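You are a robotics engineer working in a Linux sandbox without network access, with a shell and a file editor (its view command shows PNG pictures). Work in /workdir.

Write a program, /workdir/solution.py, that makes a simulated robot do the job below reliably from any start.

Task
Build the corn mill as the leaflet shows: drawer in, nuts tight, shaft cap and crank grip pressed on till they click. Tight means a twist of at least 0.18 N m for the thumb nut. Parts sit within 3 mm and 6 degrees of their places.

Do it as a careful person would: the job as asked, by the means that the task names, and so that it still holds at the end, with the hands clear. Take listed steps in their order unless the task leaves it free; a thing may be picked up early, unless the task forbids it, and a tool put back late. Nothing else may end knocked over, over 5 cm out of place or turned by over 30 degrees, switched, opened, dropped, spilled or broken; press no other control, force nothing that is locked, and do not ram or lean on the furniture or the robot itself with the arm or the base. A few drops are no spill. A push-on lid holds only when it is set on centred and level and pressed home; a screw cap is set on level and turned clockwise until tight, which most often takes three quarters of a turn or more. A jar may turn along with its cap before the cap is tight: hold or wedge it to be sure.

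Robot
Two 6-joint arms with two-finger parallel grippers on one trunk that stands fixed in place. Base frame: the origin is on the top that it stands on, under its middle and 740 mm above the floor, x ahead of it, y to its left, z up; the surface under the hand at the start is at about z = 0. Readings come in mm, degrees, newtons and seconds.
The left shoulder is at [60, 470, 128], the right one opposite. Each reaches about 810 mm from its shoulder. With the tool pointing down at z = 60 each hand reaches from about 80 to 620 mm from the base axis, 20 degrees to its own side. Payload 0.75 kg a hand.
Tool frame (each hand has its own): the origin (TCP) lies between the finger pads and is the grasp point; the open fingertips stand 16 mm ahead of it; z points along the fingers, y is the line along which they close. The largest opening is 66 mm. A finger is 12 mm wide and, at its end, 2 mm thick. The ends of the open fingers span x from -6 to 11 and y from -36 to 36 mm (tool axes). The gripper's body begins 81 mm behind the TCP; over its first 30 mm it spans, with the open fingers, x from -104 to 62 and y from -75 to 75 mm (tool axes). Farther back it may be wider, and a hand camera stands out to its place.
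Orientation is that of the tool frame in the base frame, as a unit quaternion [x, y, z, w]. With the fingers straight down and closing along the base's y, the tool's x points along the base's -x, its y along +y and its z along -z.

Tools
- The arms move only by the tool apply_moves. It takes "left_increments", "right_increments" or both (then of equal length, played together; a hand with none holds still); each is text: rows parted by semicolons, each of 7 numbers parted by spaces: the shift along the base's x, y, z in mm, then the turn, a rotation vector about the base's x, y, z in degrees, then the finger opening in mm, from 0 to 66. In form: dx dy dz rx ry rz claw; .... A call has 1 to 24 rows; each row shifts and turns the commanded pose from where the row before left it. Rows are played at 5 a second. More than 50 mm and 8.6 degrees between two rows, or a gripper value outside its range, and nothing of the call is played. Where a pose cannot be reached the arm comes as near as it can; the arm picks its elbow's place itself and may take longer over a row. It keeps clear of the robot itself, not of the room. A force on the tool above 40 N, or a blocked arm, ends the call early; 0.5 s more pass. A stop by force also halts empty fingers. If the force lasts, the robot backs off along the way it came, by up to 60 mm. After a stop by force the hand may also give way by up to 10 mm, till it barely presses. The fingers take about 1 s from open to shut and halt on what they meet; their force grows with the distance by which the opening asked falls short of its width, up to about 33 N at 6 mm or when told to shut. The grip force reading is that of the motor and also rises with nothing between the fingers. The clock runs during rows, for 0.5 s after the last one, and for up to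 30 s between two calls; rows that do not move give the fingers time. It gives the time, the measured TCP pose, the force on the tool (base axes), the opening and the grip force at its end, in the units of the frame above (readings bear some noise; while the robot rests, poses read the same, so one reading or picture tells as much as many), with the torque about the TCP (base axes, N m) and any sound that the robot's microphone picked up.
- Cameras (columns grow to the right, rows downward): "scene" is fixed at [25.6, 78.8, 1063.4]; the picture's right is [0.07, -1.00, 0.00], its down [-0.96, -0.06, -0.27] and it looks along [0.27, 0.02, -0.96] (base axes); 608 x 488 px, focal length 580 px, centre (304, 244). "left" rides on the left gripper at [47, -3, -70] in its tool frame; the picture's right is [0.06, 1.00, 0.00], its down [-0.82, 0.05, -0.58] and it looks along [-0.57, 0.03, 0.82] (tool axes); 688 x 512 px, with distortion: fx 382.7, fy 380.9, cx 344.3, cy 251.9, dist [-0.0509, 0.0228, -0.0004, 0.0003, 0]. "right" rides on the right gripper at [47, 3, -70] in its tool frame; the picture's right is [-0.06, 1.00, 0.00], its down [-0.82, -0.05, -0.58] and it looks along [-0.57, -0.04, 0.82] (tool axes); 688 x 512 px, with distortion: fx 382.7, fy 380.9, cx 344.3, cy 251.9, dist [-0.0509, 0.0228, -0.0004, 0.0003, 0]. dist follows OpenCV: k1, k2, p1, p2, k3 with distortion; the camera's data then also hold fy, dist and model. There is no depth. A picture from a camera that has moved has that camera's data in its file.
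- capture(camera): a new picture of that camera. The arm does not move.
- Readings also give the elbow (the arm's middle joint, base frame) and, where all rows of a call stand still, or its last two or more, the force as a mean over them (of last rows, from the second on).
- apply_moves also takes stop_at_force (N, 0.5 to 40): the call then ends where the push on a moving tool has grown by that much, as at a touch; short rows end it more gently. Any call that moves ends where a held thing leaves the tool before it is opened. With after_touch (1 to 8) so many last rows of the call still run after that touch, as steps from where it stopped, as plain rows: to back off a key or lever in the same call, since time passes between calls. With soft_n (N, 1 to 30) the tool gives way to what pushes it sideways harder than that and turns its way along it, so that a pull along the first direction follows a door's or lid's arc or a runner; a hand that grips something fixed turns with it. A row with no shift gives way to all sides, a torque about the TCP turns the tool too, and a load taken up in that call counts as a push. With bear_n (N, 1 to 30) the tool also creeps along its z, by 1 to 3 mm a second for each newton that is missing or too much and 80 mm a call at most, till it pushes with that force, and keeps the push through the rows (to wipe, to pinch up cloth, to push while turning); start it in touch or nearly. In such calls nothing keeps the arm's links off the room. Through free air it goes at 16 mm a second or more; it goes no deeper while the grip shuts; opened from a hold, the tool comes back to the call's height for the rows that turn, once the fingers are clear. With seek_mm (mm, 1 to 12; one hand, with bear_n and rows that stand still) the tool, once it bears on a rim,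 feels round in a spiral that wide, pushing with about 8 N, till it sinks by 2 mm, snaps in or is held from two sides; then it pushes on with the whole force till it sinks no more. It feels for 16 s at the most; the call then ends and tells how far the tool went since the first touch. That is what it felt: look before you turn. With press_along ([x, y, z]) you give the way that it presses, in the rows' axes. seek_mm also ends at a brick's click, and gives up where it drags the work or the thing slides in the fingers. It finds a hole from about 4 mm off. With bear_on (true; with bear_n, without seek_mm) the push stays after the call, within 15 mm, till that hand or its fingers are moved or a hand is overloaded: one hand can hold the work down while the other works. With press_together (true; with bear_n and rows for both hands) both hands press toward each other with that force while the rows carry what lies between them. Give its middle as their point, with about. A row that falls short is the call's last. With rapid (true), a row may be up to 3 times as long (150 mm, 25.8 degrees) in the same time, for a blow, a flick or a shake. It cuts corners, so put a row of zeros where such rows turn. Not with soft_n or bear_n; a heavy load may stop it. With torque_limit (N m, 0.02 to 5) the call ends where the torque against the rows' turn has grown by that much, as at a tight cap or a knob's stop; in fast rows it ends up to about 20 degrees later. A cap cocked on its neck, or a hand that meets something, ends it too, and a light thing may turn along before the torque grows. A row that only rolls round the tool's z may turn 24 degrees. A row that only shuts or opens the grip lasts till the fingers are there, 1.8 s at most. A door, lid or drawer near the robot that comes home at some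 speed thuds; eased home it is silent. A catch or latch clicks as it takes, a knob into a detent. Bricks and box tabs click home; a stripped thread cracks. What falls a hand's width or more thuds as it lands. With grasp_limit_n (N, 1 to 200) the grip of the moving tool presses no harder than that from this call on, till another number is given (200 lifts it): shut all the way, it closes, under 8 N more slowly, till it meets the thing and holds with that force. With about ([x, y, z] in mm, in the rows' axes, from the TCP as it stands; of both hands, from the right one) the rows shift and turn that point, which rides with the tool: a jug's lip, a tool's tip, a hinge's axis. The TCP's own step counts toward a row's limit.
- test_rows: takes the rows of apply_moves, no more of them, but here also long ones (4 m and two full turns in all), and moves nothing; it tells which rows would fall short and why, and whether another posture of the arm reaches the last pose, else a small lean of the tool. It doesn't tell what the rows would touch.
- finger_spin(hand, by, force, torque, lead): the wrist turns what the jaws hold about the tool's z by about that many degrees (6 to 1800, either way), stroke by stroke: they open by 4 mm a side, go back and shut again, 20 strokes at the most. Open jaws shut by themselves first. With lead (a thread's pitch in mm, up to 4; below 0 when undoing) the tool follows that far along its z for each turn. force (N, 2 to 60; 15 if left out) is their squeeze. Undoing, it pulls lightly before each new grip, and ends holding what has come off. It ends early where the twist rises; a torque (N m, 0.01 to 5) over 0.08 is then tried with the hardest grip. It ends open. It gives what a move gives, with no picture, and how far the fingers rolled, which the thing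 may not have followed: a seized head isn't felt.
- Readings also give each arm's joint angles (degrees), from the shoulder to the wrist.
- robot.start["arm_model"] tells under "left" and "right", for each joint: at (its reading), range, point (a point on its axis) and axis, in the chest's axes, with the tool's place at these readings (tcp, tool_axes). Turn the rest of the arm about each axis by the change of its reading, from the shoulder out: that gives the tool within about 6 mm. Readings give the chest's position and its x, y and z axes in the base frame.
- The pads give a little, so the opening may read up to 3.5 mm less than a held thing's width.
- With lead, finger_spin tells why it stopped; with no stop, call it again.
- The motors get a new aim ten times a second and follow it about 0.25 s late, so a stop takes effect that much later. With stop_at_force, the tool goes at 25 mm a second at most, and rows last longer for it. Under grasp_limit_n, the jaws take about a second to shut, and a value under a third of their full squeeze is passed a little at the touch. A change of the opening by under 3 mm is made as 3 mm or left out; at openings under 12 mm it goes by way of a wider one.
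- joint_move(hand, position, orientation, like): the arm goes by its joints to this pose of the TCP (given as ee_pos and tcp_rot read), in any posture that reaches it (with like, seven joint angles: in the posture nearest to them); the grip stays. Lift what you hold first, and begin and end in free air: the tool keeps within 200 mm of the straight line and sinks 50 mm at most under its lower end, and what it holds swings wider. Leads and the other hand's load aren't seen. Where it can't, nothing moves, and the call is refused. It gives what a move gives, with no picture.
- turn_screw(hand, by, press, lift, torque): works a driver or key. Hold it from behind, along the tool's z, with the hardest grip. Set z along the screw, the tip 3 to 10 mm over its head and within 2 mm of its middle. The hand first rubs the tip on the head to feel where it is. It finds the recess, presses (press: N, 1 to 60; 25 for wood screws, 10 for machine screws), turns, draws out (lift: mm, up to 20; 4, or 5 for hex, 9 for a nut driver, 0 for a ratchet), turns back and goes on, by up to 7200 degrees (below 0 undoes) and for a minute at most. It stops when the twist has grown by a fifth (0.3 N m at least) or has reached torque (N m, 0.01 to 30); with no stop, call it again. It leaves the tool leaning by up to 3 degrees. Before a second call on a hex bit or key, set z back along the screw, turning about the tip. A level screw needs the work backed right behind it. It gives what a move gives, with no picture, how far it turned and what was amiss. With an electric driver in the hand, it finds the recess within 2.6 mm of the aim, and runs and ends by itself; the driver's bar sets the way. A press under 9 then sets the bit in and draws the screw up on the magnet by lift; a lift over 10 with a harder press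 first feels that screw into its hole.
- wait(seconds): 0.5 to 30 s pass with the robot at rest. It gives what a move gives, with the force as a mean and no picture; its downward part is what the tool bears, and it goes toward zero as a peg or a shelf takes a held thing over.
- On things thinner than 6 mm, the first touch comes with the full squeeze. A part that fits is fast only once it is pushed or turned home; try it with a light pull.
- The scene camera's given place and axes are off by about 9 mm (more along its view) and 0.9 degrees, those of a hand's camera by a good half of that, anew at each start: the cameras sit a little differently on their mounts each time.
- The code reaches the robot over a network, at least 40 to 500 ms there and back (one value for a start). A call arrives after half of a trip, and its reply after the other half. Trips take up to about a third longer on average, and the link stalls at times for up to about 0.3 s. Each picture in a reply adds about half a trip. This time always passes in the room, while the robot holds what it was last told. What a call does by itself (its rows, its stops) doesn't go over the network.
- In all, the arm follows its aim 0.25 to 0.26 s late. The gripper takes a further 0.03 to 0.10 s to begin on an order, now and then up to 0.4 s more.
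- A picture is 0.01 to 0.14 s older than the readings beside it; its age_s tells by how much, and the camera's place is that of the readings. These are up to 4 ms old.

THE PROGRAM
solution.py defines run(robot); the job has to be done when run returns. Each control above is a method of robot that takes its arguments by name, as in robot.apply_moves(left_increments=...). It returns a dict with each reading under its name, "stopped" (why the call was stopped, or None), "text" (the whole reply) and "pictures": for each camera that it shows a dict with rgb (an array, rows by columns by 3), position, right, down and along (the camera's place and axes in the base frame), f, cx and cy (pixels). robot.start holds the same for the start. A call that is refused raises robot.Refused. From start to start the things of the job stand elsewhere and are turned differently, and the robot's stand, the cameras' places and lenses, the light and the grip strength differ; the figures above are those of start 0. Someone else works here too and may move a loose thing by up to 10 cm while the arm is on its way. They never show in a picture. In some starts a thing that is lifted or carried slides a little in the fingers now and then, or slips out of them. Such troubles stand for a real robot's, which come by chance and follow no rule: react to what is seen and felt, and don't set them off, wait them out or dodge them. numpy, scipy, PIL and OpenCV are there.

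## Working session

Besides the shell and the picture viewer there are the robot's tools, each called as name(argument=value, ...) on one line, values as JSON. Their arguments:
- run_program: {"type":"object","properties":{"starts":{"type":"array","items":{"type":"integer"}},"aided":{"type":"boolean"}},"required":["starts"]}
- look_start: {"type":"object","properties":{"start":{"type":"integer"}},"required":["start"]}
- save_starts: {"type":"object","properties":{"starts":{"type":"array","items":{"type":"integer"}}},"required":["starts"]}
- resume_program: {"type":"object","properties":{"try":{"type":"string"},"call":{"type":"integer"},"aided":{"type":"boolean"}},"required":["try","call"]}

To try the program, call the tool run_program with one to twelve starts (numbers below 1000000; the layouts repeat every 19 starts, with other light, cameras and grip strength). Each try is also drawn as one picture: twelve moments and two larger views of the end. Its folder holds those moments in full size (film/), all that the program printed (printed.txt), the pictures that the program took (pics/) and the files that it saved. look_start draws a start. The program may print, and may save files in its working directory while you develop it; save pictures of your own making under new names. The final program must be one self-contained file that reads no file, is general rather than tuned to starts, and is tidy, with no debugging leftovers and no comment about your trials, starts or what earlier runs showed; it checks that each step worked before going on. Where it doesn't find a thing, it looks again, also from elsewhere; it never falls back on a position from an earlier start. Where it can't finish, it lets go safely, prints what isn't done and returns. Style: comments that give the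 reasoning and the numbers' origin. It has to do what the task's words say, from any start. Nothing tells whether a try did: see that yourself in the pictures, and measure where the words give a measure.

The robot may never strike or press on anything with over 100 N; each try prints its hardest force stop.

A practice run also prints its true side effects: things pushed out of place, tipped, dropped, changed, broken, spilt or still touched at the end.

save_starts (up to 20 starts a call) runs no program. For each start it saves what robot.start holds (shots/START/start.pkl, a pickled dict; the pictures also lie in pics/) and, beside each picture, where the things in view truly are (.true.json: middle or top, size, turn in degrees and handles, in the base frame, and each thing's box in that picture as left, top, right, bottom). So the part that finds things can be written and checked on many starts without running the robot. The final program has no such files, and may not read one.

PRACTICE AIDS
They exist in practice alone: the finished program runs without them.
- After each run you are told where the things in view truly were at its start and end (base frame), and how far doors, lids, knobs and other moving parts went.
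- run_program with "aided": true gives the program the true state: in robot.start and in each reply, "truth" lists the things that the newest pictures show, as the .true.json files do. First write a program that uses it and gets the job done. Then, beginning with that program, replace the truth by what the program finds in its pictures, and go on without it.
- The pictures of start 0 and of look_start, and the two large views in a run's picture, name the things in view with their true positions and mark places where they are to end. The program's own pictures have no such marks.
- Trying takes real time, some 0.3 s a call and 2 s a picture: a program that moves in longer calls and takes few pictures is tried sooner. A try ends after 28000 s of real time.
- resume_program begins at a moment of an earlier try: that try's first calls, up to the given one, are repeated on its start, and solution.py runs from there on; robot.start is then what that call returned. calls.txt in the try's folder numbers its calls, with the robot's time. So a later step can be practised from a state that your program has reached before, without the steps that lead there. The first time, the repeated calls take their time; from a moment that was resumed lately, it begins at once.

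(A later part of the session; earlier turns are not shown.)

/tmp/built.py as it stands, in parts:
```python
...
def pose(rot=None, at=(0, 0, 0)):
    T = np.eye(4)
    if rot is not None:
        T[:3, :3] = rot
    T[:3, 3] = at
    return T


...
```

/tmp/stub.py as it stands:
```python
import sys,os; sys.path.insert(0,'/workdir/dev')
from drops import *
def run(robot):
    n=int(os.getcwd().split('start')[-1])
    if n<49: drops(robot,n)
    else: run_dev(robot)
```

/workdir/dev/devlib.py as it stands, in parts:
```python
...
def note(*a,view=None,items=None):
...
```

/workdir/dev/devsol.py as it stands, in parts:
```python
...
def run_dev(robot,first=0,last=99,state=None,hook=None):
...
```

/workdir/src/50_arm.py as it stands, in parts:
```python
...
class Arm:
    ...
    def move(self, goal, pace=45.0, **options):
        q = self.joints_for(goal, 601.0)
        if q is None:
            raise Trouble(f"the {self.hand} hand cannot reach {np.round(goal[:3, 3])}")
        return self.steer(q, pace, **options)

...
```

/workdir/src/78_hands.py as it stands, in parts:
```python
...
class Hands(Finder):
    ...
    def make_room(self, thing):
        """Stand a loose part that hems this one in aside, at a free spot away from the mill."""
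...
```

```bash
cd /workdir && cp solution.py /tmp/stub.py && cat > solution.py <<'E'
import sys,os; sys.path.insert(0,'/workdir/dev')
from devsol import *
def skew(job,rb):
    held=job.check_held; n=[0]
    def check(view):
        held(view)
        if view.arm.held.kind is DRAWER and n[0]<1:
            n[0]+=1; view.arm.hold=view.arm.hold@pose(at=(-13,0,0))
    job.check_held=check
def crowd(job,rb):
    find=job.find_all
    def find_all():
        find()
        for k in (8,4,13):
            try: job.make_room(job.parts[k]); note('MADE ROOM',k)
            except Trouble as t: note('no room',k,t)
    job.find_all=find_all
def run(robot):
    k=int(os.getcwd().split('start')[-1])
    if k in (2,7): run_dev(robot,0,1,hook=skew)
    else: run_dev(robot,0,0,hook=crowd)
E
cat src/75_find.py
```

```text
# ---------------------------------------------------------------------------------------- finding

# Colours are ranges of a picture's tint.
RED = [[(0.65, 9), (-1.0, 0.3), (0, 9)], [(0.18, 0.65), (-0.19, 0.1), (4.4, 9)]]    # or pink with glare
BRASS = [(0.2, 0.65), (-9, -0.72), (3.8, 9)]
WOOD = [(0.24, 0.56), (-0.72, -0.33), (3.8, 9)]
BLACK = [(-0.1, 0.32), (-0.36, 0.1), (0, 4.62)]
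STEEL = [(-0.05, 0.3), (-0.38, 0.05), (3.6, 5.3)]
SHINY = [(-0.05, 0.56), (-0.72, 0.05), (3.6, 5.3)]    # steel that may mirror the table
WHITE = [(-0.1, 0.24), (-0.33, 0.05), (4.6, 9)]
CREAM = [(-0.05, 0.24), (-0.4, -0.15), (4.6, 9)]
# For each kind its colour, and a patch by which it is noticed: colour, middle and width. The most
# telling kinds come first, since what is found is not looked at again for the others.
LOOKS = {MILL: (BLACK, BLACK, (0, 0, DECK), 100), HOPPER: (RED, RED, (0, 0, 45), 70), DRAWER: (WOOD, BRASS, (0, -62, 25), 18),
         BRIDGE: (BLACK, BLACK, (0, 0, 8), 22), CRANK: (RED, RED, (0, 0, 10), 20), RING: (SHINY, STEEL, (0, 0, 25), 40),
         SHAFT: (SHINY, STEEL, (0, 0, 12), 20), PILLAR: (BRASS, BRASS, (0, 0, 40), 14), NUT: (BRASS, BRASS, (0, 0, 9), 22),
         GRIP: (WOOD, WOOD, (0, 0, 25), 24), COLLAR: (WHITE, WHITE, (0, 0, 13), 28), CAP: (BLACK, BLACK, (0, 0, 9), 15),
         SPRING: (SHINY, STEEL, (0, 0, 8), 14)}


# How else a part can come to rest after a fall: turned by so much about its x and then about y.
# The odd angles follow from the shapes, such as the shaft's cone.
ON_SIDE, ON_HEAD = (0, 90), (180, 0)
FALLEN = {SPRING: [ON_SIDE], RING: [ON_SIDE], PILLAR: [ON_SIDE], COLLAR: [ON_SIDE], SHAFT: [(0, 95.4)],
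          NUT: [ON_SIDE, ON_HEAD], GRIP: [(0, 79.4), ON_SIDE, (0, 140.2), ON_HEAD], CAP: [ON_SIDE, (0, 136.5), ON_HEAD],
          HOPPER: [(0, 75.1), ON_HEAD], BRIDGE: [(90, 0)], CRANK: [(180, -5.2), (90, 2.9), (-90, 2.9)], DRAWER: []}

# A stubby part has much the same outline either way up. Then circles (height, radius) tell: the
# spring's coils, the nut's boss and the holes in the undersides.
TELLTALES = {kind: Shape([kind.shape.at(np.eye(4), 0.0)] + [Line(circle(0, 0, z, r), side) for z, r in circles for side in (UP, -UP)])
             for kind, circles in ((SPRING, [(z, 7.9) for z in range(3, 12, 2)]), (NUT, [(-0.1, 7.4)]), (CAP, [(-0.1, 3.7)]), (GRIP, [(-0.1, 4.6)]))}


def resting(kind, rot):
    """A part turned so, with its lowest point on the table."""
    return pose(rot, -UP * (kind.shape.edges(rot.T @ (0, 9000, 0), 2.0)[0] @ rot[2]).min())


@functools.lru_cache(None)
def stances(kind, fallen):
    """A part's poses on a level top, so finely turned that its far end moves by 8 mm a step."""
    poses = []
    for roll, pitch in [(0, 0)] + (FALLEN[kind] if fallen else []):
        place = resting(kind, turn([0, pitch, 0]) @ turn([roll, 0, 0])) if roll or pitch else np.eye(4)
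        far = np.linalg.norm(((skin(kind) - LOOKS[kind][2]) @ place[:3, :3].T)[:, :2], axis=1).max()
        yaws = [0] if kind.round and not pitch else np.arange(0, 360 if kind.round else kind.period, min(15, 460 / far))
        poses += [upright(0, 0, 0, yaw) @ place for yaw in yaws]
    return poses


def scan(view, kind, shape, poses, floor, allowed, blur=1.5, most=6):
    """The places where a picture best shows a shape: its edges are tried, in each of the poses,
    wherever the kind's patch of colour may be."""
    whole, colour, patch, width = LOOKS[kind]
    step, hits, height = int(1.5 * blur + 0.5), [], np.inf
    edgy = cv2.dilate(np.linalg.norm(view.slant(blur), axis=2) * ~view.hidden, np.ones((3 * width, 3 * width))) > 0.25
    for stance in poses:
        mark = carry(stance, patch)
        if abs(mark[2] - height) > 1:
            # Lying, bright steel mirrors the room; standing, it mirrors the table.
            mask = view.coloured(SHINY if whole is SHINY and lean_of(stance) < 1 else colour) & ~view.hidden
            v, u = np.nonzero((edgy & (cv2.blur(mask.astype(np.float32), (int(1.2 * width),) * 2) > 0.35))[::step, ::step])
            if not len(u):
                continue
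            height, pixels = mark[2], step * np.c_[u, v]
            spots = view.on_level(pixels, height + floor(view.on_level(pixels, height)))
            spots = spots[(np.linalg.norm(spots - view.eye, axis=1) < 560) & allowed(spots)]
            cells = np.unique(np.floor(spots[:, :2] / 80), axis=0, return_inverse=True)[1].ravel()
        for cell in np.unique(cells):
            here = spots[cells == cell]
            middle = here.mean(axis=0)
            place = shifted(stance, middle - mark)
            points, runs, weights = view.outline(shape, place, (), 5 * blur, False)
            score = view.agreement(carry(place, points) + (here - middle)[:, None], runs @ place[:3, :3].T, weights, blur, 0.7)
            for _ in range(2):
                k = score.argmax()
                hits.append((score[k], shifted(stance, here[k] - mark)))
                score[np.linalg.norm(here - here[k], axis=1) < width] = -1
    return distinct([hit for hit in hits if hit[0] > 0.06], kind)[:most]


def near_to(view, kind, place):
    """The best place in a picture for a part that has been nudged along its level top."""
    found = slide(view, kind.shape, place, 25, (), range(-30, 31, 5), 2)[0]
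    sight = found[:3, 3] - view.eye
    return shifted(found, sight * (place[2, 3] - found[2, 3]) / sight[2])


def distinct(hits, kind):
    """The hits by merit, without those that repeat a better one."""
    kept = []
    for merit, place in sorted(hits, key=lambda hit: -hit[0])[:60]:
        steps = (gap(place, other) for _, other in kept)
        if not any(np.linalg.norm(s[:3]) < 10 and np.linalg.norm(s[3:]) < 20 for s in steps):
            kept.append((merit, place))
    return kept


def weigh(views, kind, guess, reach=5.0):
    """How much speaks for a thing at about this place, and the place as the best picture has it.
    Edges that are there count for it and missing ones against; its colour has to be right. The
    straight edge of something else is met in one direction only, which also counts against it."""
    merit, best = 0.0, Fit(guess)
    for view in views:
        if len(view.outline(kind.shape, guess, (), 4.0)[0]) < 12:
            continue
        start = slide(view, kind.shape, guess, reach)[0]
        found = fit([view], kind.shape, guess, (3, 3, 1.5, 0.7, 0.7, 6), (), (4, 3, 2), start)
        size = len(view.outline(kind.shape, found.place, (), 4.0)[0]) / len(view.outline(kind.shape, found.place, (), 4.0, False)[0])
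        share = min(found.share, found.least + 0.2)
        if kind in TELLTALES:
            points, runs, weights = view.outline(TELLTALES[kind], found.place, (), 2.0)
            if len(points) > 10:
                share += 0.4 * (view.agreement(carry(found.place, points), runs @ found.place[:3, :3].T, weights, 0.8) - 0.2)
        merit += size * (share * min(1.0, colour_share(view, kind, found.place) / 0.6) - 0.5)
        best = max(best, found, key=lambda f: f.count)
    return merit / len(views), moved_on_top(guess, best.place, kind)


def propped(views, kind, place):
    """The best merit and place for a part that lies about there with one end on something, such
    as a tray's 12 mm rim."""
    middle = carry(place, (0, 0, 0) if kind is DRAWER else skin(kind).mean(axis=0))
    fits = []
    for tilt in [np.zeros(3)] + [7 * heading(a) for a in range(0, 360, 90)]:
        start = nudged(place, np.r_[0, 0, 3, tilt], middle)
        doubt = doubt_at(place, pose(at=middle), (6, 6, 5), (8, 8, 8))
        fits.append(fit(views, kind.shape, place, doubt, (), (10, 8, 6, 4, 3), start))
    return weigh(views, kind, max(fits, key=lambda f: f.share).place)


def find_tray(views, side):
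    """A tray's place on one side of the table: where a 300 x 220 mm window has the most cream
    within it and the most wood round it."""
    xs, ys = np.arange(60, 640, 4), side * np.arange(-60, 620, 4)
    points = grid(xs, ys) + 8 * UP
    cream, wood, seen = np.zeros((3, len(points)), np.float32)
    for view in views:
        pixels = view.project(points)
        shown = view.shows(pixels) & (unit(points - view.eye) @ view.place[:3, 2] > 0.6)
        cream += shown * view.read(view.coloured(CREAM), pixels)
        wood += shown * view.read(view.coloured(WOOD), pixels)
        seen += shown
    cream, wood = ((a / np.maximum(seen, 1)).reshape(len(xs), len(ys)) for a in (cream, wood))
    window, best = grid(np.arange(-200, 201, 4), side * np.arange(-200, 201, 4)), (0.3, None)
    for yaw in np.arange(-90, 90, 1.5):
        out = table_room(window, Thing(TRAY, upright(0, 0, 0, yaw)).blocks()).reshape(101, 101)
        inside, around = (out < 0).astype(np.float32), (np.abs(out - 12) < 12).astype(np.float32)
        score = sum(cv2.filter2D(image, -1, kernel / inside.sum(), borderType=cv2.BORDER_CONSTANT)
                    for image, kernel in ((cream - wood, inside), (wood, around)))
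        i, j = np.unravel_index(score.argmax(), score.shape)
        if score[i, j] > best[0]:
            best = (score[i, j], upright(xs[i], ys[j], 0, yaw))
    note("tray", side, best[0], best[1] is not None and np.r_[best[1][:2, 3], yaw_of(best[1])])
    return best[1]


def lettering(view, place):
    """How much more gold there is on the deck's front, over the opening, than on its back."""
    strips = [view.project(carry(place, grid(range(-30, 31), side * np.arange(42, 60)) + DECK * UP)) for side in (-1, 1)]
    if not all(view.shows(strip).mean() > 0.6 for strip in strips):
        return 0.0
    gold = view.tint[..., 0] - view.tint[..., 1] > 0.62
    return np.subtract(*(view.read(gold, strip[view.shows(strip)]).mean() for strip in strips))


def sweep(near):
    """Points all over the table, by their distance from a first one."""
    points = grid(range(130, 440, 150), range(-520, 530, 210))
    return [near * np.array([1.0, 1.0, 0.0])] + sorted(points, key=lambda p: np.linalg.norm(p - near))


class Finder(Lookout):
    """Searches the table for things whose places are not known."""

    def nearer(self, point):
        """The hand that sees a point better; the left one, which does the fine work, is preferred."""
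        return self.left if self.left.range_to(point) < max(560, self.right.range_to(point)) else self.right

    def spot_mill(self, view):
        """The mill's place in a picture, though maybe turned by half a turn; or None."""
        if view is None:
            return None
        body, deck = self.mill_shapes()
        hits = scan(view, MILL, deck, [upright(0, 0, 0, yaw) for yaw in range(0, 180, 6)],
                    lambda p: 0.0, lambda p: p[:, 0] > 60, 3.0, 3)
        best = Fit(None)
        for _, guess in hits:
            for yaw in (0, 180):
                found = lock_on(view, body, deck, guess @ upright(0, 0, 0, yaw), (15, 15, 15, 4, 4, 6), 16)
                if found.count > 80 and found.share > best.share:
                    best = found
            if best.share > 0.8:
                break
        note("spot mill", best.share, best.count, view=view, items=[(body, best.place, ())] if best.count else [])
        return best.place if best.share > 0.62 else None

    def find_mill(self):
        """Find the body, tell its front from its back, and measure it with the left hand."""
        for point in sweep(np.array([330.0, 80, 0]) if self.mill.haunt is None else self.mill.haunt[:3] * (1, 1, 0)):
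            arm = self.nearer(point)
            rough = self.spot_mill(self.look_at(arm, point, 0, 235 if self.mill.haunt is None else 280))
            for side in () if rough is None else (0, 45, -45):
                view = self.look_at(arm, rough[:3, 3] * (1, 1, 0) + 60 * UP, side, 215)
                place = self.spot_mill(view)
                if place is None:
                    continue
                # Parts on the deck hide the lettering; but by then the body can only have been nudged.
                covered = any(part.fitted and part.kind is not DRAWER for part in self.parts)
                front = place[:3, 0] @ self.mill.rest[:3, 0] if covered else lettering(view, place)
                note("gold", front)
                if abs(front) > 0.1:
                    self.put_mill(levelled(place @ upright(0, 0, 0, 0 if front > 0 else 180), 0.0))
                    self.mark = None
                    if self.study_mill(self.left, (0, 45, -45), True):
                        return
                    self.lose_mill()
        raise Trouble("the mill's body is not to be seen")

    def veil(self, view):
        """Blank out in a picture all the things that are known already."""
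        for thing in [self.mill] + self.parts:
            if thing.place is not None and thing is not view.arm.held:
                view.hidden |= view.cover(thing.kind.shape, thing.place)
        return view

    def candidates(self, views, thing, near=None):
        """The places, with their merit and the best first, where pictures may show a part."""
        kind, known = thing.kind, self.blocks(*self.trays, *self.pegs, *(t for t in self.parts if t.place is None))

        def free(points):
            close = True if near is None else np.linalg.norm((points - near)[:, :2], axis=1) < 30
            return (table_room(points, known) > 0) & (np.abs(points[:, 0] - 290) < 330) & (np.abs(points[:, 1]) < 680) & close

        # Only a part that has been lost may have fallen over, and it is still likelier to stand.
        poses = stances(kind, thing.haunt is not None)
        hits = distinct([hit for view in views for hit in scan(view, kind, kind.shape, poses, self.floor, free, most=10)], kind)
        places = [place for _, place in hits[:6 if thing.haunt is None else 14]]
        if kind is DRAWER and thing.rest is not None:
            # Its knob may be hidden, so it is also tried about its last place.
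            places += [near_to(view, kind, thing.rest) for view in views]
        weighed = [weigh(views, kind, place) for place in places]
        weighed = sorted(((merit - 0.02 * (lean_of(place) > 20), place) for merit, place in weighed), key=lambda w: -w[0])
        if thing.haunt is not None and weighed and weighed[0][0] < 0.2:
            others = [propped(views, kind, place) for _, place in distinct(weighed, kind)[:3]]
            weighed = sorted(weighed + [(merit - 0.06, place) for merit, place in others], key=lambda w: -w[0])
        weighed = [w for w in weighed if room(carry(w[1], skin(kind)), known) > -8]
        note("detect " + kind.name, near is not None, *(np.r_[100 * m, T[:2, 3], lean_of(T)].astype(int).tolist() for m, T in weighed[:3]),
             view=views[0] if weighed and thing.haunt is not None else None, items=[(kind.shape, T, ()) for _, T in weighed[:1]])
        return weighed

    def detect(self, views, thing):
        """Look for one part in some pictures of the same ground. What these leave in doubt, its
        being there or which way up it is, is settled with two more from close by."""
        kind, tried = thing.kind, []
        for merit, place in self.candidates(views, thing):
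            point = carry(place, LOOKS[kind][2])
            if merit < -0.12 or len(tried) > 1:
                return
            if any(np.linalg.norm(point - other) < 25 for other in tried):
                continue
            tried.append(point)
            close = []
            if merit < 0.15 or thing.haunt is not None:
                arm = self.nearer(point)
                drop = next((drop for drop in (115, 135, 165) if self.view_of(arm, point, 0, drop) is not None), 190)
                close = [self.look_at(arm, point, side * np.sign(arm.shoulder[1]), drop) for side in (-25, 45)]
                close = [self.veil(view) for view in close if view is not None]
            if close:
                merit, place = next(iter(self.candidates(close + views, thing, point)), (-1.0, None))
            if merit > (-0.03 if close else 0.15):
                thing.rest = thing.place = place
                for view in views:
                    view.hidden |= view.cover(kind.shape, place)
                return

    def detect_all(self, views):
        views = [self.veil(view) for view in views]
        for part in sorted(self.parts, key=lambda t: list(LOOKS).index(t.kind)):
            if part.place is None and views:
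                self.detect(views, part)

    def forget_moved(self, views):
        """Take as lost the loose parts that these pictures should show plainly, and do not."""
        for part in self.parts:
            if part.place is None or part.fitted:
                continue
            kind, others = part.kind, [t.seen_as() for t in [self.mill] + self.parts if t.place is not None and t is not part]
            plain = [view for view in views if np.linalg.norm(part.at - view.eye) < 400 and len(view.outline(kind.shape, part.place, others)[0])
                     > 0.7 * len(view.outline(kind.shape, part.place, framed=False)[0])]
            note("still", kind.name, np.array([100 * weigh([view], kind, part.place)[0] for view in plain]))
            if plain and all(weigh([view], kind, part.place)[0] < -0.2 for view in plain):
                part.lose()

    def search(self, near):
        """Look round a point, and then ever farther from it, till the places of all parts are known."""
        for point in sweep(near):
            if all(part.place is not None for part in self.parts):
                return
            arm = self.nearer(point)
            views = [self.look_at(arm, point, side * np.sign(arm.shoulder[1])) for side in (0, 50)]
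            views = [view for view in views if view is not None]
            self.forget_moved(views)
            self.detect_all(views)
        missing = [part.kind.name for part in self.parts if part.place is None]
        if missing:
            raise Trouble("these are not found on the table: " + ", ".join(missing))

    def find_all(self):
        """Let both arms learn their errors on the body, then find each side's tray and parts."""
        if self.study_mill(self.right, (0, 35, -35), True) + self.study_mill(self.left, (0,)) < 3:
            raise Trouble("the two hands do not agree on the mill's place")
        sides = {}
        for arm, tray in zip((self.right, self.left), self.trays):
            side = np.sign(arm.shoulder[1])
            first = [self.look_at(arm, np.array([330.0, y * side, 0]), 25 * side) for y in (200, 330)]
            rough = find_tray([view for view in first if view is not None], side)
            if rough is None:
                raise Trouble(f"no tray is seen before the {arm.hand} hand")
            views = [self.look_at(arm, rough[:3, 3] + (x, 0, 0), turn * side) for x, turn in ((40, 0), (20, 50), (-120, 0))]
            sides[arm] = [view for view in views if view is not None]
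            found = find_tray([view for view in first + views if view is not None], side)
            tray.place = rough if found is None else found
        for views in sides.values():
            self.detect_all(views)
        self.search(self.trays[1].at - (170, 0, 0))
        self.pegs = [Thing(PEG, part.place) for part in self.parts if part.kind is PILLAR]
```

run_program(starts=[2,7,3,12], aided=true)

```text
start 2: the program ran to its end; ended at 120 s after 48 calls; force stops 0; side effects: none; picture: runs/033_start2/film.png
truly, at the start (base frame, mm): mill body middle [351.0, 132.0, 92.0], turned -78.0 degrees; meal drawer middle [427.0, 425.0, 29.0], turned -91.0 degrees; burr spring middle [260.0, -130.0, 11.0], turned -90.0 degrees; burr shaft middle [470.0, -130.0, 67.0], turned -90.0 degrees; ring burr middle [470.0, -192.0, 24.0], turned -90.0 degrees; hopper middle [252.0, 459.0, 36.0], turned 158.0 degrees; brass pillar middle [345.0, -65.0, 43.0], turned -90.0 degrees; brass pillar middle [405.0, -65.0, 43.0], turned -90.0 degrees; mill bridge middle [415.0, 315.0, 10.0], turned -91.0 degrees; shaft collar middle [470.0, -65.0, 15.0], turned -90.0 degrees; crank middle [363.0, -196.0, 16.0], turned -90.0 degrees; thumb nut middle [325.0, -130.0, 12.0], turned -90.0 degrees; thumb nut middle [390.0, -130.0, 12.0], turned -90.0 degrees; crank grip middle [270.0, -65.0, 23.0], turned -90.0 degrees; shaft cap middle [271.0, 328.0, 13.0], turned -91.0 degrees; mill burr tray middle [370.0, -130.0, 10.0], turned -90.0 degrees
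truly, at the end (base frame, mm): mill body middle [351.0, 132.0, 92.0], turned -78.0 degrees; meal drawer middle [427.0, 425.0, 29.0], turned -91.0 degrees; burr spring middle [260.0, -130.0, 11.0], turned -90.0 degrees; burr shaft middle [470.0, -130.0, 67.0], turned -90.0 degrees; ring burr middle [470.0, -192.0, 24.0], turned -90.0 degrees; hopper middle [252.0, 459.0, 36.0], turned 158.0 degrees; brass pillar middle [345.0, -65.0, 43.0], turned -90.0 degrees; brass pillar middle [405.0, -65.0, 43.0], turned -90.0 degrees; mill bridge middle [415.0, 315.0, 10.0], turned -91.0 degrees; shaft collar middle [470.0, -65.0, 15.0], turned -90.0 degrees; crank middle [363.0, -196.0, 16.0], turned -90.0 degrees; thumb nut middle [325.0, -130.0, 12.0], turned -90.0 degrees; thumb nut middle [390.0, -130.0, 12.0], turned -90.0 degrees; crank grip middle [270.0, -65.0, 23.0], turned -90.0 degrees; shaft cap middle [271.0, 328.0, 13.0], turned -91.0 degrees; mill burr tray middle [370.0, -130.0, 10.0], turned -90.0 degrees
step 0 AttributeError: Can't get local object 'skew.<locals>.check'

start 7: the program ran to its end; ended at 123 s after 48 calls; force stops 0; side effects: none; picture: runs/033_start7/film.png
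truly, at the start (base frame, mm): mill body middle [336.0, 54.0, 92.0], turned -145.0 degrees; meal drawer middle [420.0, 333.0, 29.0], turned -87.0 degrees; burr spring middle [260.0, -227.0, 11.0], turned -90.0 degrees; burr shaft middle [470.0, -226.0, 67.0], turned -90.0 degrees; ring burr middle [471.0, -288.0, 24.0], turned -90.0 degrees; hopper middle [248.0, 328.0, 36.0], turned -53.0 degrees; brass pillar middle [345.0, -162.0, 43.0], turned -90.0 degrees; brass pillar middle [405.0, -161.0, 43.0], turned -90.0 degrees; mill bridge middle [417.0, 223.0, 10.0], turned -87.0 degrees; shaft collar middle [470.0, -161.0, 15.0], turned -90.0 degrees; crank middle [363.0, -293.0, 16.0], turned -90.0 degrees; thumb nut middle [325.0, -227.0, 12.0], turned -90.0 degrees; thumb nut middle [390.0, -226.0, 12.0], turned -90.0 degrees; crank grip middle [270.0, -162.0, 23.0], turned -90.0 degrees; shaft cap middle [272.0, 224.0, 13.0], turned -87.0 degrees; mill burr tray middle [370.0, -226.0, 10.0], turned -90.0 degrees
truly, at the end (base frame, mm): mill body middle [336.0, 54.0, 92.0], turned -145.0 degrees; meal drawer middle [420.0, 333.0, 29.0], turned -87.0 degrees; burr spring middle [260.0, -227.0, 11.0], turned -90.0 degrees; burr shaft middle [470.0, -226.0, 67.0], turned -90.0 degrees; ring burr middle [471.0, -288.0, 24.0], turned -90.0 degrees; hopper middle [248.0, 328.0, 36.0], turned -53.0 degrees; brass pillar middle [345.0, -162.0, 43.0], turned -90.0 degrees; brass pillar middle [405.0, -161.0, 43.0], turned -90.0 degrees; mill bridge middle [417.0, 223.0, 10.0], turned -87.0 degrees; shaft collar middle [470.0, -161.0, 15.0], turned -90.0 degrees; crank middle [363.0, -293.0, 16.0], turned -90.0 degrees; thumb nut middle [325.0, -227.0, 12.0],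 turned -90.0 degrees; thumb nut middle [390.0, -226.0, 12.0], turned -90.0 degrees; crank grip middle [270.0, -162.0, 23.0], turned -90.0 degrees; shaft cap middle [272.0, 224.0, 13.0], turned -87.0 degrees; mill burr tray middle [370.0, -226.0, 10.0], turned -90.0 degrees
step 0 AttributeError: Can't get local object 'skew.<locals>.check'

start 3: the program ran to its end; ended at 155 s after 70 calls; force stops 0; side effects: none; picture: runs/033_start3/film.png
truly, at the start (base frame, mm): mill body middle [364.0, 113.0, 92.0], turned -31.0 degrees; meal drawer middle [429.0, 430.0, 29.0], turned -90.0 degrees; burr spring middle [260.0, -130.0, 11.0], turned -90.0 degrees; burr shaft middle [470.0, -130.0, 67.0], turned -90.0 degrees; ring burr middle [470.0, -192.0, 24.0], turned -90.0 degrees; hopper middle [253.0, 457.0, 36.0], turned 120.0 degrees; brass pillar middle [345.0, -65.0, 43.0], turned -90.0 degrees; brass pillar middle [405.0, -65.0, 43.0], turned -90.0 degrees; mill bridge middle [420.0, 320.0, 10.0], turned -90.0 degrees; shaft collar middle [470.0, -65.0, 15.0], turned -90.0 degrees; crank middle [363.0, -196.0, 16.0], turned -90.0 degrees; thumb nut middle [325.0, -130.0, 12.0], turned -90.0 degrees; thumb nut middle [390.0, -130.0, 12.0], turned -90.0 degrees; crank grip middle [270.0, -65.0, 23.0], turned -90.0 degrees; shaft cap middle [275.0, 330.0, 13.0], turned -90.0 degrees; mill burr tray middle [370.0, -130.0, 10.0], turned -90.0 degrees
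truly, at the end (base frame, mm): mill body middle [364.0, 113.0, 92.0], turned -31.0 degrees; meal drawer middle [429.0, 430.0, 29.0], turned -90.0 degrees; burr spring middle [260.0, -130.0, 11.0], turned -90.0 degrees; burr shaft middle [470.0, -130.0, 67.0], turned -90.0 degrees; ring burr middle [470.0, -192.0, 24.0], turned -90.0 degrees; hopper middle [253.0, 457.0, 36.0], turned 120.0 degrees; brass pillar middle [345.0, -65.0, 43.0], turned -96.0 degrees; brass pillar middle [405.0, -65.0, 43.0], turned -90.0 degrees; mill bridge middle [420.0, 320.0, 10.0], turned -90.0 degrees; shaft collar middle [470.0, -65.0, 15.0], turned -90.0 degrees; crank middle [363.0, -196.0, 16.0], turned -90.0 degrees; thumb nut middle [168.0, -154.0, 8.0], turned -90.0 degrees; thumb nut middle [390.0, -130.0, 12.0], turned -90.0 degrees; crank grip middle [270.0, -65.0, 23.0], turned -90.0 degrees; shaft cap middle [275.0, 330.0, 13.0], turned -90.0 degrees; mill burr tray middle [370.0, -130.0, 10.0], turned -90.0 degrees
step 0 AttributeError: Can't get local object 'crowd.<locals>.find_all'

start 12: the program ran to its end; ended at 198 s after 96 calls; force stops 0; side effects: none; picture: runs/033_start12/film.png
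truly, at the start (base frame, mm): mill body middle [368.0, 143.0, 92.0], turned 175.0 degrees; meal drawer middle [429.0, 430.0, 29.0], turned -90.0 degrees; burr spring middle [265.0, -145.0, 11.0], turned -86.0 degrees; burr shaft middle [475.0, -131.0, 67.0], turned -86.0 degrees; ring burr middle [479.0, -193.0, 24.0], turned -86.0 degrees; hopper middle [285.0, 435.0, 36.0], turned -90.0 degrees; brass pillar middle [346.0, -74.0, 43.0], turned -86.0 degrees; brass pillar middle [405.0, -70.0, 43.0], turned -86.0 degrees; mill bridge middle [420.0, 320.0, 10.0], turned -90.0 degrees; shaft collar middle [470.0, -66.0, 15.0], turned -86.0 degrees; crank middle [372.0, -204.0, 16.0], turned -86.0 degrees; thumb nut middle [330.0, -141.0, 12.0], turned -86.0 degrees; thumb nut middle [395.0, -136.0, 12.0], turned -86.0 degrees; crank grip middle [271.0, -79.0, 23.0], turned -86.0 degrees; shaft cap middle [275.0, 330.0, 13.0], turned -90.0 degrees; mill burr tray middle [375.0, -138.0, 10.0], turned -86.0 degrees
truly, at the end (base frame, mm): mill body middle [368.0, 143.0, 92.0], turned 175.0 degrees; meal drawer middle [248.0, 609.0, 25.0], turned -89.0 degrees; burr spring middle [265.0, -145.0, 11.0], turned -86.0 degrees; burr shaft middle [475.0, -131.0, 67.0], turned -86.0 degrees; ring burr middle [479.0, -193.0, 24.0], turned -86.0 degrees; hopper middle [285.0, 435.0, 36.0], turned -90.0 degrees; brass pillar middle [346.0, -74.0, 43.0], turned -86.0 degrees; brass pillar middle [406.0, -70.0, 43.0], turned -86.0 degrees; mill bridge middle [420.0, 320.0, 10.0], turned -90.0 degrees; shaft collar middle [470.0, -66.0, 15.0], turned -86.0 degrees; crank middle [372.0, -204.0, 16.0], turned -86.0 degrees; thumb nut middle [191.0, -221.0, 8.0], turned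 -85.0 degrees; thumb nut middle [395.0, -136.0, 12.0], turned -86.0 degrees; crank grip middle [271.0, -79.0, 23.0], turned -86.0 degrees; shaft cap middle [275.0, 330.0, 13.0], turned -90.0 degrees; mill drawer tray middle [370.0, 390.0, 6.0], turned -90.0 degrees
step 0 AttributeError: Can't get local object 'crowd.<locals>.find_all'
```

```bash
cd /workdir && cat > solution.py <<'E'
import sys,os; sys.path.insert(0,'/workdir/dev')
from devsol import *
held=Job.check_held; n=[0]
def check(self,view):
    held(self,view)
    if view.arm.held.kind is DRAWER and n[0]<1:
        n[0]+=1; view.arm.hold=view.arm.hold@pose(at=(-14,0,0))
def run(robot):
    Job.check_held=check
    run_dev(robot,0,1)
E
grep -h "STATE 13\|STATE 14" runs/032_start76/notes.txt
```

```text
972 == STATE 13 set the crank on 972 t 1427.20
1006 == STATE 14 press the shaft cap on 1006 t 1469.00
```

run_program(starts=[2,7], aided=true)

```text
start 2: the program ran to its end; ended at 315 s after 167 calls; force stops 0; side effects: none; picture: runs/034_start2/film.png
truly, at the start (base frame, mm): mill body middle [351.0, 132.0, 92.0], turned -78.0 degrees; meal drawer middle [427.0, 425.0, 29.0], turned -91.0 degrees; burr spring middle [260.0, -130.0, 11.0], turned -90.0 degrees; burr shaft middle [470.0, -130.0, 67.0], turned -90.0 degrees; ring burr middle [470.0, -192.0, 24.0], turned -90.0 degrees; hopper middle [252.0, 459.0, 36.0], turned 158.0 degrees; brass pillar middle [345.0, -65.0, 43.0], turned -90.0 degrees; brass pillar middle [405.0, -65.0, 43.0], turned -90.0 degrees; mill bridge middle [415.0, 315.0, 10.0], turned -91.0 degrees; shaft collar middle [470.0, -65.0, 15.0], turned -90.0 degrees; crank middle [363.0, -196.0, 16.0], turned -90.0 degrees; thumb nut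 middle [325.0, -130.0, 12.0], turned -90.0 degrees; thumb nut middle [390.0, -130.0, 12.0], turned -90.0 degrees; crank grip middle [270.0, -65.0, 23.0], turned -90.0 degrees; shaft cap middle [271.0, 328.0, 13.0], turned -91.0 degrees; mill burr tray middle [370.0, -130.0, 10.0], turned -90.0 degrees
truly, at the end (base frame, mm): mill body middle [276.0, 165.0, 92.0], turned -77.0 degrees; meal drawer middle [256.0, 161.0, 38.0], turned -77.0 degrees; burr spring middle [260.0, -130.0, 11.0], turned -90.0 degrees; burr shaft middle [470.0, -130.0, 67.0], turned -90.0 degrees; ring burr middle [470.0, -192.0, 24.0], turned -90.0 degrees; hopper middle [252.0, 459.0, 36.0], turned 158.0 degrees; brass pillar middle [345.0, -65.0, 43.0], turned -90.0 degrees; brass pillar middle [405.0, -65.0, 43.0], turned -90.0 degrees; mill bridge middle [415.0, 315.0, 10.0], turned -91.0 degrees; shaft collar middle [470.0, -65.0, 15.0], turned -90.0 degrees; crank middle [363.0, -196.0, 16.0], turned -90.0 degrees; thumb nut middle [325.0, -130.0, 12.0], turned -90.0 degrees; thumb nut middle [390.0, -130.0, 12.0], turned -90.0 degrees; crank grip middle [270.0, -65.0, 23.0], turned -90.0 degrees; shaft cap middle [271.0, 328.0, 13.0], turned -91.0 degrees; dishcloth middle [322.0, -471.0, 18.0], its own corners [[313.0, -383.0, 3.0], [255.0, -506.0, 1.0], [365.0, -566.0, 1.0], [408.0, -357.0, 1.0]], 29% lying open
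done

start 7: the program ran to its end; ended at 392 s after 216 calls; force stops 0; side effects: none; picture: runs/034_start7/film.png
truly, at the start (base frame, mm): mill body middle [336.0, 54.0, 92.0], turned -145.0 degrees; meal drawer middle [420.0, 333.0, 29.0], turned -87.0 degrees; burr spring middle [260.0, -227.0, 11.0], turned -90.0 degrees; burr shaft middle [470.0, -226.0, 67.0], turned -90.0 degrees; ring burr middle [471.0, -288.0, 24.0], turned -90.0 degrees; hopper middle [248.0, 328.0, 36.0], turned -53.0 degrees; brass pillar middle [345.0, -162.0, 43.0], turned -90.0 degrees; brass pillar middle [405.0, -161.0, 43.0], turned -90.0 degrees; mill bridge middle [417.0, 223.0, 10.0], turned -87.0 degrees; shaft collar middle [470.0, -161.0, 15.0], turned -90.0 degrees; crank middle [363.0, -293.0, 16.0], turned -90.0 degrees; thumb nut middle [325.0, -227.0, 12.0], turned -90.0 degrees; thumb nut middle [390.0, -226.0, 12.0], turned -90.0 degrees; crank grip middle [270.0, -162.0, 23.0], turned -90.0 degrees; shaft cap middle [272.0, 224.0, 13.0], turned -87.0 degrees; mill burr tray middle [370.0, -226.0, 10.0], turned -90.0 degrees
truly, at the end (base frame, mm): mill body middle [115.0, 89.0, 92.0], turned -135.0 degrees; meal drawer middle [100.0, 104.0, 38.0], turned -135.0 degrees; burr spring middle [260.0, -227.0, 11.0], turned -90.0 degrees; burr shaft middle [470.0, -226.0, 67.0], turned -90.0 degrees; ring burr middle [471.0, -288.0, 24.0], turned -90.0 degrees; hopper middle [248.0, 328.0, 36.0], turned -53.0 degrees; brass pillar middle [345.0, -162.0, 43.0], turned -90.0 degrees; brass pillar middle [405.0, -161.0, 43.0], turned -90.0 degrees; mill bridge middle [417.0, 223.0, 10.0], turned -87.0 degrees; shaft collar middle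 [470.0, -161.0, 15.0], turned -90.0 degrees; crank middle [363.0, -293.0, 16.0], turned -90.0 degrees; thumb nut middle [325.0, -227.0, 12.0], turned -90.0 degrees; thumb nut middle [390.0, -226.0, 12.0], turned -90.0 degrees; crank grip middle [270.0, -162.0, 23.0], turned -90.0 degrees; shaft cap middle [272.0, 224.0, 13.0], turned -87.0 degrees; mill burr tray middle [370.0, -226.0, 10.0], turned -90.0 degrees
done
```

```bash
cd /workdir && for d in runs/034*; do echo $d; grep -v "detect\|pull" $d/notes.txt | sed -n '/STEP 1 /,$p' | cut -c1-140; done
```

```text
runs/034_start2
52 ## STEP 1 put the drawer in
52 stand [348.4 131.9] [268.4 163.9]
55 mill 0.82 124 [1.0 0.1 -0.1 -0.2 -0.1 0.0]
73 turned 0.00
73 mill 0.95 309 [-0.8 0.2 -0.2 0.1 0.0 0.8]
73 stand [272.6 163.5]
75 mill 0.87 305 [-0.0 1.0 -0.3 0.1 -0.0 0.1]
78 sight drawer 0.65 180 [1.0 -1.1 0.0 0.0 -0.2 0.1] 0.90
91 held drawer 0.58 97 4.20 [1.2 -0.0 0.7 0.8 0.8 -0.1]
98 feed (7, -6, 1) [1.5 -4.4 2.3 -0.3 -0.3 -0.8] [-1.1 -4.0 -6.1]
99 feed (7, 3, 1) [-3.0 -5.5 -2.4 -0.4 0.6 -0.3] [-4.8 10.0 -2.5]
100 feed (12, 3, 0.6) [1.5 -9.1 -0.1 -0.7 0.0 -0.7] [-3.8 3.1 0.3]
101 feed (18, 2, 0.3) [1.1 -13.4 0.8 -1.0 0.1 -1.5] [-4.8 -10.6 -3.2]
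102 TROUBLE the drawer has run against the rim of its opening
106 held drawer 0.71 120 4.20 [-11.7 -1.5 -0.8 0.7 2.1 0.3]
110 put 2.41 [-2.5 -1.5 20.6]
113 stand [272.9 164.0]
116 mill 0.88 310 [0.2 -0.0 -0.3 0.0 -0.0 0.2]
119 sight drawer 0.60 169 [-0.4 -1.6 -0.0 -0.1 0.1 0.6] 0.89
132 held drawer 0.71 117 4.20 [1.0 -1.0 0.3 2.1 0.7 0.3]
136 feed (7, -6, 1) [-0.1 0.3 0.4 -0.1 0.0 -0.2] [1.9 -11.1 -2.7]
137 feed (7, 3, 1) [-4.6 0.6 -4.1 0.0 0.8 0.6] [-1.4 8.8 -3.7]
138 feed (12, 3, 0.6) [-0.2 -3.2 -0.5 -0.6 0.2 0.7] [-1.4 0.2 2.0]
139 feed (18, 2, 0.3) [-0.1 -3.7 -0.0 -0.5 0.1 0.6] [-1.2 -2.9 0.4]
140 feed (28, 0, 0) [1.3 -3.1 1.4 -0.5 -0.0 0.3] [-0.5 -7.3 -3.5]
141 feed (22, -2, 0) [1.4 0.2 1.5 -0.3 -0.2 0.1] [1.4 -11.5 -3.9]
144 swing [2.8 -0.9 1.5]
145 feed (45, -2.5) [1.7 -0.4 1.8 -0.4 -0.3 -0.3] [1.7 -10.3 -3.0]
146 feed (65, -2.5) [0.1 -0.0 -0.6 -0.3 0.1 -0.1] [-0.6 4.4 1.3]
147 feed (84, -2.5) [0.1 -1.4 -0.9 -0.4 0.2 -0.4] [-4.5 6.5 -0.7]
162 push [-5.2 3.8 5.1]
166 mill 0.89 280 [0.4 0.1 0.0 0.0 -0.1 0.0]
166 drawer gap -1.00 0.68 1.00
167 TRUE meal drawer [-0.6 -17.4 38.0] [13.0, 62.0] yaw 0.00 tilt 0
167 == STATE 1 put the drawer in 167 t 313.10
runs/034_start7
53 ## STEP 1 put the drawer in
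53 stand [338.0 58.5] [178.0 66.5] [114.0 98.5]
56 mill 0.82 142 [0.1 -0.2 0.0 -0.1 -0.0 -0.1]
79 turned 10.00
79 mill 0.95 317 [-0.3 0.8 0.3 -0.0 0.1 1.9]
79 stand [192.7 62.1] [120.7 110.1]
81 mill 0.82 149 [-0.4 0.7 0.1 0.1 0.1 -0.0]
99 turned -10.00
99 mill 0.95 309 [-1.0 0.1 0.1 -0.1 -0.0 -0.7]
99 stand [121.6 102.4] [113.6 102.4]
101 mill 0.85 170 [0.2 0.5 0.4 0.1 -0.1 0.0]
119 turned 0.00
119 mill 0.96 311 [-0.1 -1.1 0.3 -0.1 -0.0 0.4]
119 stand [115.8 102.8]
121 mill 0.90 309 [-0.2 -0.4 0.5 -0.0 -0.1 -0.0]
124 sight drawer 0.70 209 [-0.5 0.9 -0.0 0.3 -0.1 0.1] 0.91
137 held drawer 0.67 113 4.30 [0.1 -0.7 1.1 1.3 0.4 -0.1]
142 feed (7, -6, 1) [0.7 -4.7 -2.0 -0.3 0.3 -0.8] [-0.9 11.3 -2.9]
143 feed (7, 3, 1) [-2.2 -5.5 -2.6 -0.6 0.5 -0.6] [0.1 12.5 -4.4]
144 feed (12, 3, 0.6) [3.3 -7.9 1.0 -1.1 -0.2 -1.3] [-4.2 -2.6 -4.3]
145 feed (18, 2, 0.3) [4.2 -10.4 -0.8 -1.5 -0.2 -1.9] [-3.3 5.8 3.0]
146 feed (28, 0, 0) [7.8 -11.5 1.0 -1.2 -0.2 -3.4] [-4.6 6.0 3.5]
147 feed (22, -2, 0) [8.1 -5.3 4.0 -0.3 -0.9 -3.4] [-5.3 -8.0 -4.6]
150 swing [5.7 2.3 4.7]
151 feed (45, -2.5) [3.8 -14.1 -2.6 -1.6 0.4 -4.0] [-5.3 19.7 4.7]
152 TROUBLE the drawer has run against the rim of its opening
156 held drawer 0.61 102 4.30 [-8.3 -0.5 -7.2 -0.1 4.4 -0.1]
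159 put 8.73 [-5.5 -1.4 22.4]
162 stand [115.5 102.9]
165 mill 0.91 320 [0.8 -10.6 0.4 -0.1 -0.0 8.2]
168 sight drawer 0.60 180 [-0.4 -3.5 -0.0 0.2 0.0 -0.2] 0.89
178 held drawer 0.72 122 4.30 [-0.4 -0.8 1.0 1.2 0.2 0.1]
185 feed (7, -6, 1) [-0.1 2.0 -0.2 0.3 0.1 0.3] [0.6 7.7 -2.3]
186 feed (7, 3, 1) [-2.5 0.7 -2.4 -0.4 0.3 0.9] [1.7 8.9 -4.8]
187 feed (12, 3, 0.6) [0.5 1.5 2.2 -0.3 -0.0 1.5] [-1.4 -9.1 -4.6]
188 feed (18, 2, 0.3) [1.1 1.1 4.3 -0.2 -0.3 1.4] [-2.8 -5.9 -4.3]
189 feed (28, 0, 0) [1.8 1.5 2.3 -0.4 -0.2 0.9] [0.3 2.3 1.4]
190 feed (22, -2, 0) [3.1 3.3 5.3 0.1 -0.8 0.3] [-1.2 -11.5 -4.8]
193 swing [3.0 -0.6 2.1]
194 feed (45, -2.5) [0.3 -0.5 0.1 -0.1 -0.0 -0.5] [-0.6 8.3 -0.6]
195 feed (65, -2.5) [0.1 0.3 0.7 -0.3 0.0 -0.5] [0.6 9.0 -2.3]
196 feed (84, -2.5) [1.9 -0.5 0.4 -0.1 -0.0 -0.4] [-0.8 5.6 0.0]
211 push [-3.6 15.0 5.9]
215 mill 0.87 266 [0.3 -0.2 -0.1 0.0 -0.0 0.0]
215 drawer gap 0.00 0.60 1.00
216 TRUE meal drawer [0.0 -18.2 38.0] [13.0, 62.0] yaw 0.00 tilt 0
216 == STATE 1 put the drawer in 216 t 390.10
```

```bash
cd /workdir && cat > solution.py <<'E'
import sys,os; sys.path.insert(0,'/workdir/dev')
from devsol import *
bring=Job.bring; move=Arm.move; cut=[False]
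def bring2(self,thing,*a,**k):
    r=bring(self,thing,*a,**k); cut[0]=thing.kind in (CAP,GRIP); return r
def move2(self,*a,**k):
    if cut[0]:
        cut[0]=False; move(self,*a,**k); return 'cut'
    return move(self,*a,**k)
def run(robot):
    Job.bring=bring2; Arm.move=move2
    run_dev(robot,14,99,state='032_start76/state_972.pkl')
E
```

```text
(no output)
```

resume_program(try="032_start76", call=972)

```text
start 76: the program ran to its end; ended at 1621 s after 134 calls; force stops 0; side effects: none; picture: runs/035_start76/film.png
truly, at the start (base frame, mm): mill body middle [337.0, 116.0, 92.0], turned 178.0 degrees; meal drawer middle [379.0, 380.0, 29.0], turned -90.0 degrees; burr spring middle [219.0, -166.0, 11.0], turned -85.0 degrees; burr shaft middle [428.0, -148.0, 67.0], turned -85.0 degrees; ring burr middle [434.0, -210.0, 24.0], turned -85.0 degrees; hopper middle [230.0, 366.0, 36.0], turned 150.0 degrees; brass pillar middle [298.0, -94.0, 43.0], turned -85.0 degrees; brass pillar middle [358.0, -89.0, 43.0], turned -85.0 degrees; mill bridge middle [370.0, 270.0, 10.0], turned -90.0 degrees; shaft collar middle [423.0, -84.0, 15.0], turned -85.0 degrees; crank middle [327.0, -223.0, 16.0], turned -85.0 degrees; thumb nut middle [284.0, -161.0, 12.0], turned -85.0 degrees; thumb nut middle [349.0, -155.0, 12.0], turned -85.0 degrees; crank grip middle [224.0, -100.0, 23.0], turned -85.0 degrees; shaft cap middle [225.0, 280.0, 13.0], turned -90.0 degrees; mill burr tray middle [329.0, -157.0, 10.0], turned -85.0 degrees
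truly, at the end (base frame, mm): mill body middle [120.0, 125.0, 92.0], turned -135.0 degrees; meal drawer middle [105.0, 141.0, 38.0], turned -133.0 degrees; hopper middle [119.0, 129.0, 118.0], turned -88.0 degrees; brass pillar middle [159.0, 169.0, 115.0], turned -158.0 degrees; brass pillar middle [77.0, 86.0, 115.0], turned 37.0 degrees; mill bridge middle [118.0, 128.0, 160.0], turned 136.0 degrees; shaft collar middle [117.0, 128.0, 177.0], turned -143.0 degrees; crank middle [81.0, 117.0, 199.0], turned -73.0 degrees; thumb nut middle [159.0, 169.0, 174.0], turned -169.0 degrees; thumb nut middle [77.0, 86.0, 174.0], turned 27.0 degrees; crank grip middle [41.0, 105.0, 211.0], turned -10.0 degrees; shaft cap middle [116.0, 128.0, 215.0], turned -128.0 degrees; mill drawer tray middle [320.0, 340.0, 6.0], turned -90.0 degrees; dishcloth middle [273.0, -520.0, 18.0], its own corners [[263.0, -433.0, 3.0], [205.0, -556.0, 1.0], [315.0, -616.0, 1.0], [358.0, -406.0, 1.0]], 29% lying open; mill burr tray middle [329.0, -157.0, 10.0], turned -85.0 degrees; corn mill leaflet middle [577.0, 360.0, 133.0], turned -90.0 degrees
done
```

```bash
cd /workdir && for d in runs/035*; do echo $d; grep -v "detect\|pull" $d/notes.txt | cut -c1-140; done
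```

```text
runs/035_start76
972 ## STEP 14 press the shaft cap on
976 sight shaft cap 0.99 47 [1.8 -1.2 0.1 0.0 0.0 -0.0] 0.97
987 mill 0.93 62 [-0.1 0.3 0.1 -0.0 -0.1 0.0]
987 held shaft cap 1.00 31 17.00 [0.4 0.1 -0.2 -0.0 0.2 -0.0]
988 over [0.3 -0.2 1.1 -0.2 -0.2 0.1]
994 gate 216.00 [0.0 0.0] -1.32 [-0.1 6.6 2.3]
995 seat -1.22 [0.0 0.0] [-0.6 2.8 4.9]
996 press 3 [0.1 -0.3 0.7] [0.1 1.2 9.7] None
1000 mill 0.96 75 [-0.1 -0.3 0.3 -0.0 -0.1 0.1]
1006 press 3 [1.1 -0.7 1.1] [-0.3 1.6 12.4] None
1007 press 6 [1.0 -0.6 1.0] [0.5 -2.6 19.6] None
1008 press 9 [1.0 -0.5 0.9] [0.7 -2.0 21.0] None
1009 press 12 [1.0 -0.4 0.1] [1.0 -2.0 24.6] snap
1010 == STATE 14 press the shaft cap on 1010 t 1473.00
1010 ## STEP 15 press the crank grip on
1013 sight crank grip 0.83 76 [0.2 -0.9 0.1 0.0 -0.0 -0.0] 0.99
1025 held crank grip 0.90 70 28.40 [-0.1 0.0 -0.2 -0.0 -0.2 0.0]
1031 put 0.26 [0.4 2.0 12.7]
1037 mill 0.95 123 [-0.6 0.3 0.1 0.0 -0.0 -0.1]
1037 crank 0.71 66 -34.61 [65.6 -45.5 211.4]
1040 sight crank grip 0.78 62 [0.9 -0.2 0.0 -0.0 -0.0 0.0] 0.99
1051 mill 0.99 162 [-0.2 0.1 -0.1 0.0 0.0 -0.0]
1051 held crank grip 0.98 71 28.40 [-0.2 -0.0 -0.0 0.0 -0.3 -0.0]
1053 over [-0.5 0.3 -1.5 0.1 0.0 -0.0]
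1058 gate 211.41 [0.0 0.0] -0.11 [-0.2 -12.4 5.2]
1061 seat -1.65 [0.0 0.0] [-0.8 0.0 4.1]
1062 press 3 [0.5 -0.1 -0.8] [-0.3 -12.0 3.9] None
1066 mill 0.99 155 [-0.1 0.5 -0.1 0.1 0.0 -0.0]
1072 press 3 [-0.3 0.3 -2.5] [-0.2 0.4 7.6] None
1073 press 6 [-0.9 -0.7 -4.5] [-1.1 -2.7 12.7] snap
1074 == STATE 15 press the crank grip on 1074 t 1556.80
1074 ## STEP 16 turn the crank to its place
1076 mill 0.93 124 [-0.1 -0.0 0.2 -0.1 0.0 -0.0]
1076 crank 0.82 47 -35.28 [65.3 -46.4 211.4]
1089 mill 0.91 115 [-0.2 0.4 -0.1 -0.0 0.1 -0.0]
1089 crank 0.81 43 -30.26 [69.1 -40.5 211.5]
1089 == STATE 16 turn the crank to its place 1089 t 1578.20
1089 ## STEP 17 see that the drawer has stayed in
1091 mill 0.94 187 [1.0 0.3 -0.4 0.0 -0.0 0.1]
1091 drawer gap 2.00 0.71 1.00
1099 push [-3.1 15.1 7.8]
1105 mill 0.88 177 [0.3 -0.2 -0.0 -0.0 -0.1 0.1]
1105 drawer gap 0.00 0.70 1.00
1105 == STATE 17 see that the drawer has stayed in 1105 t 1614.30
```

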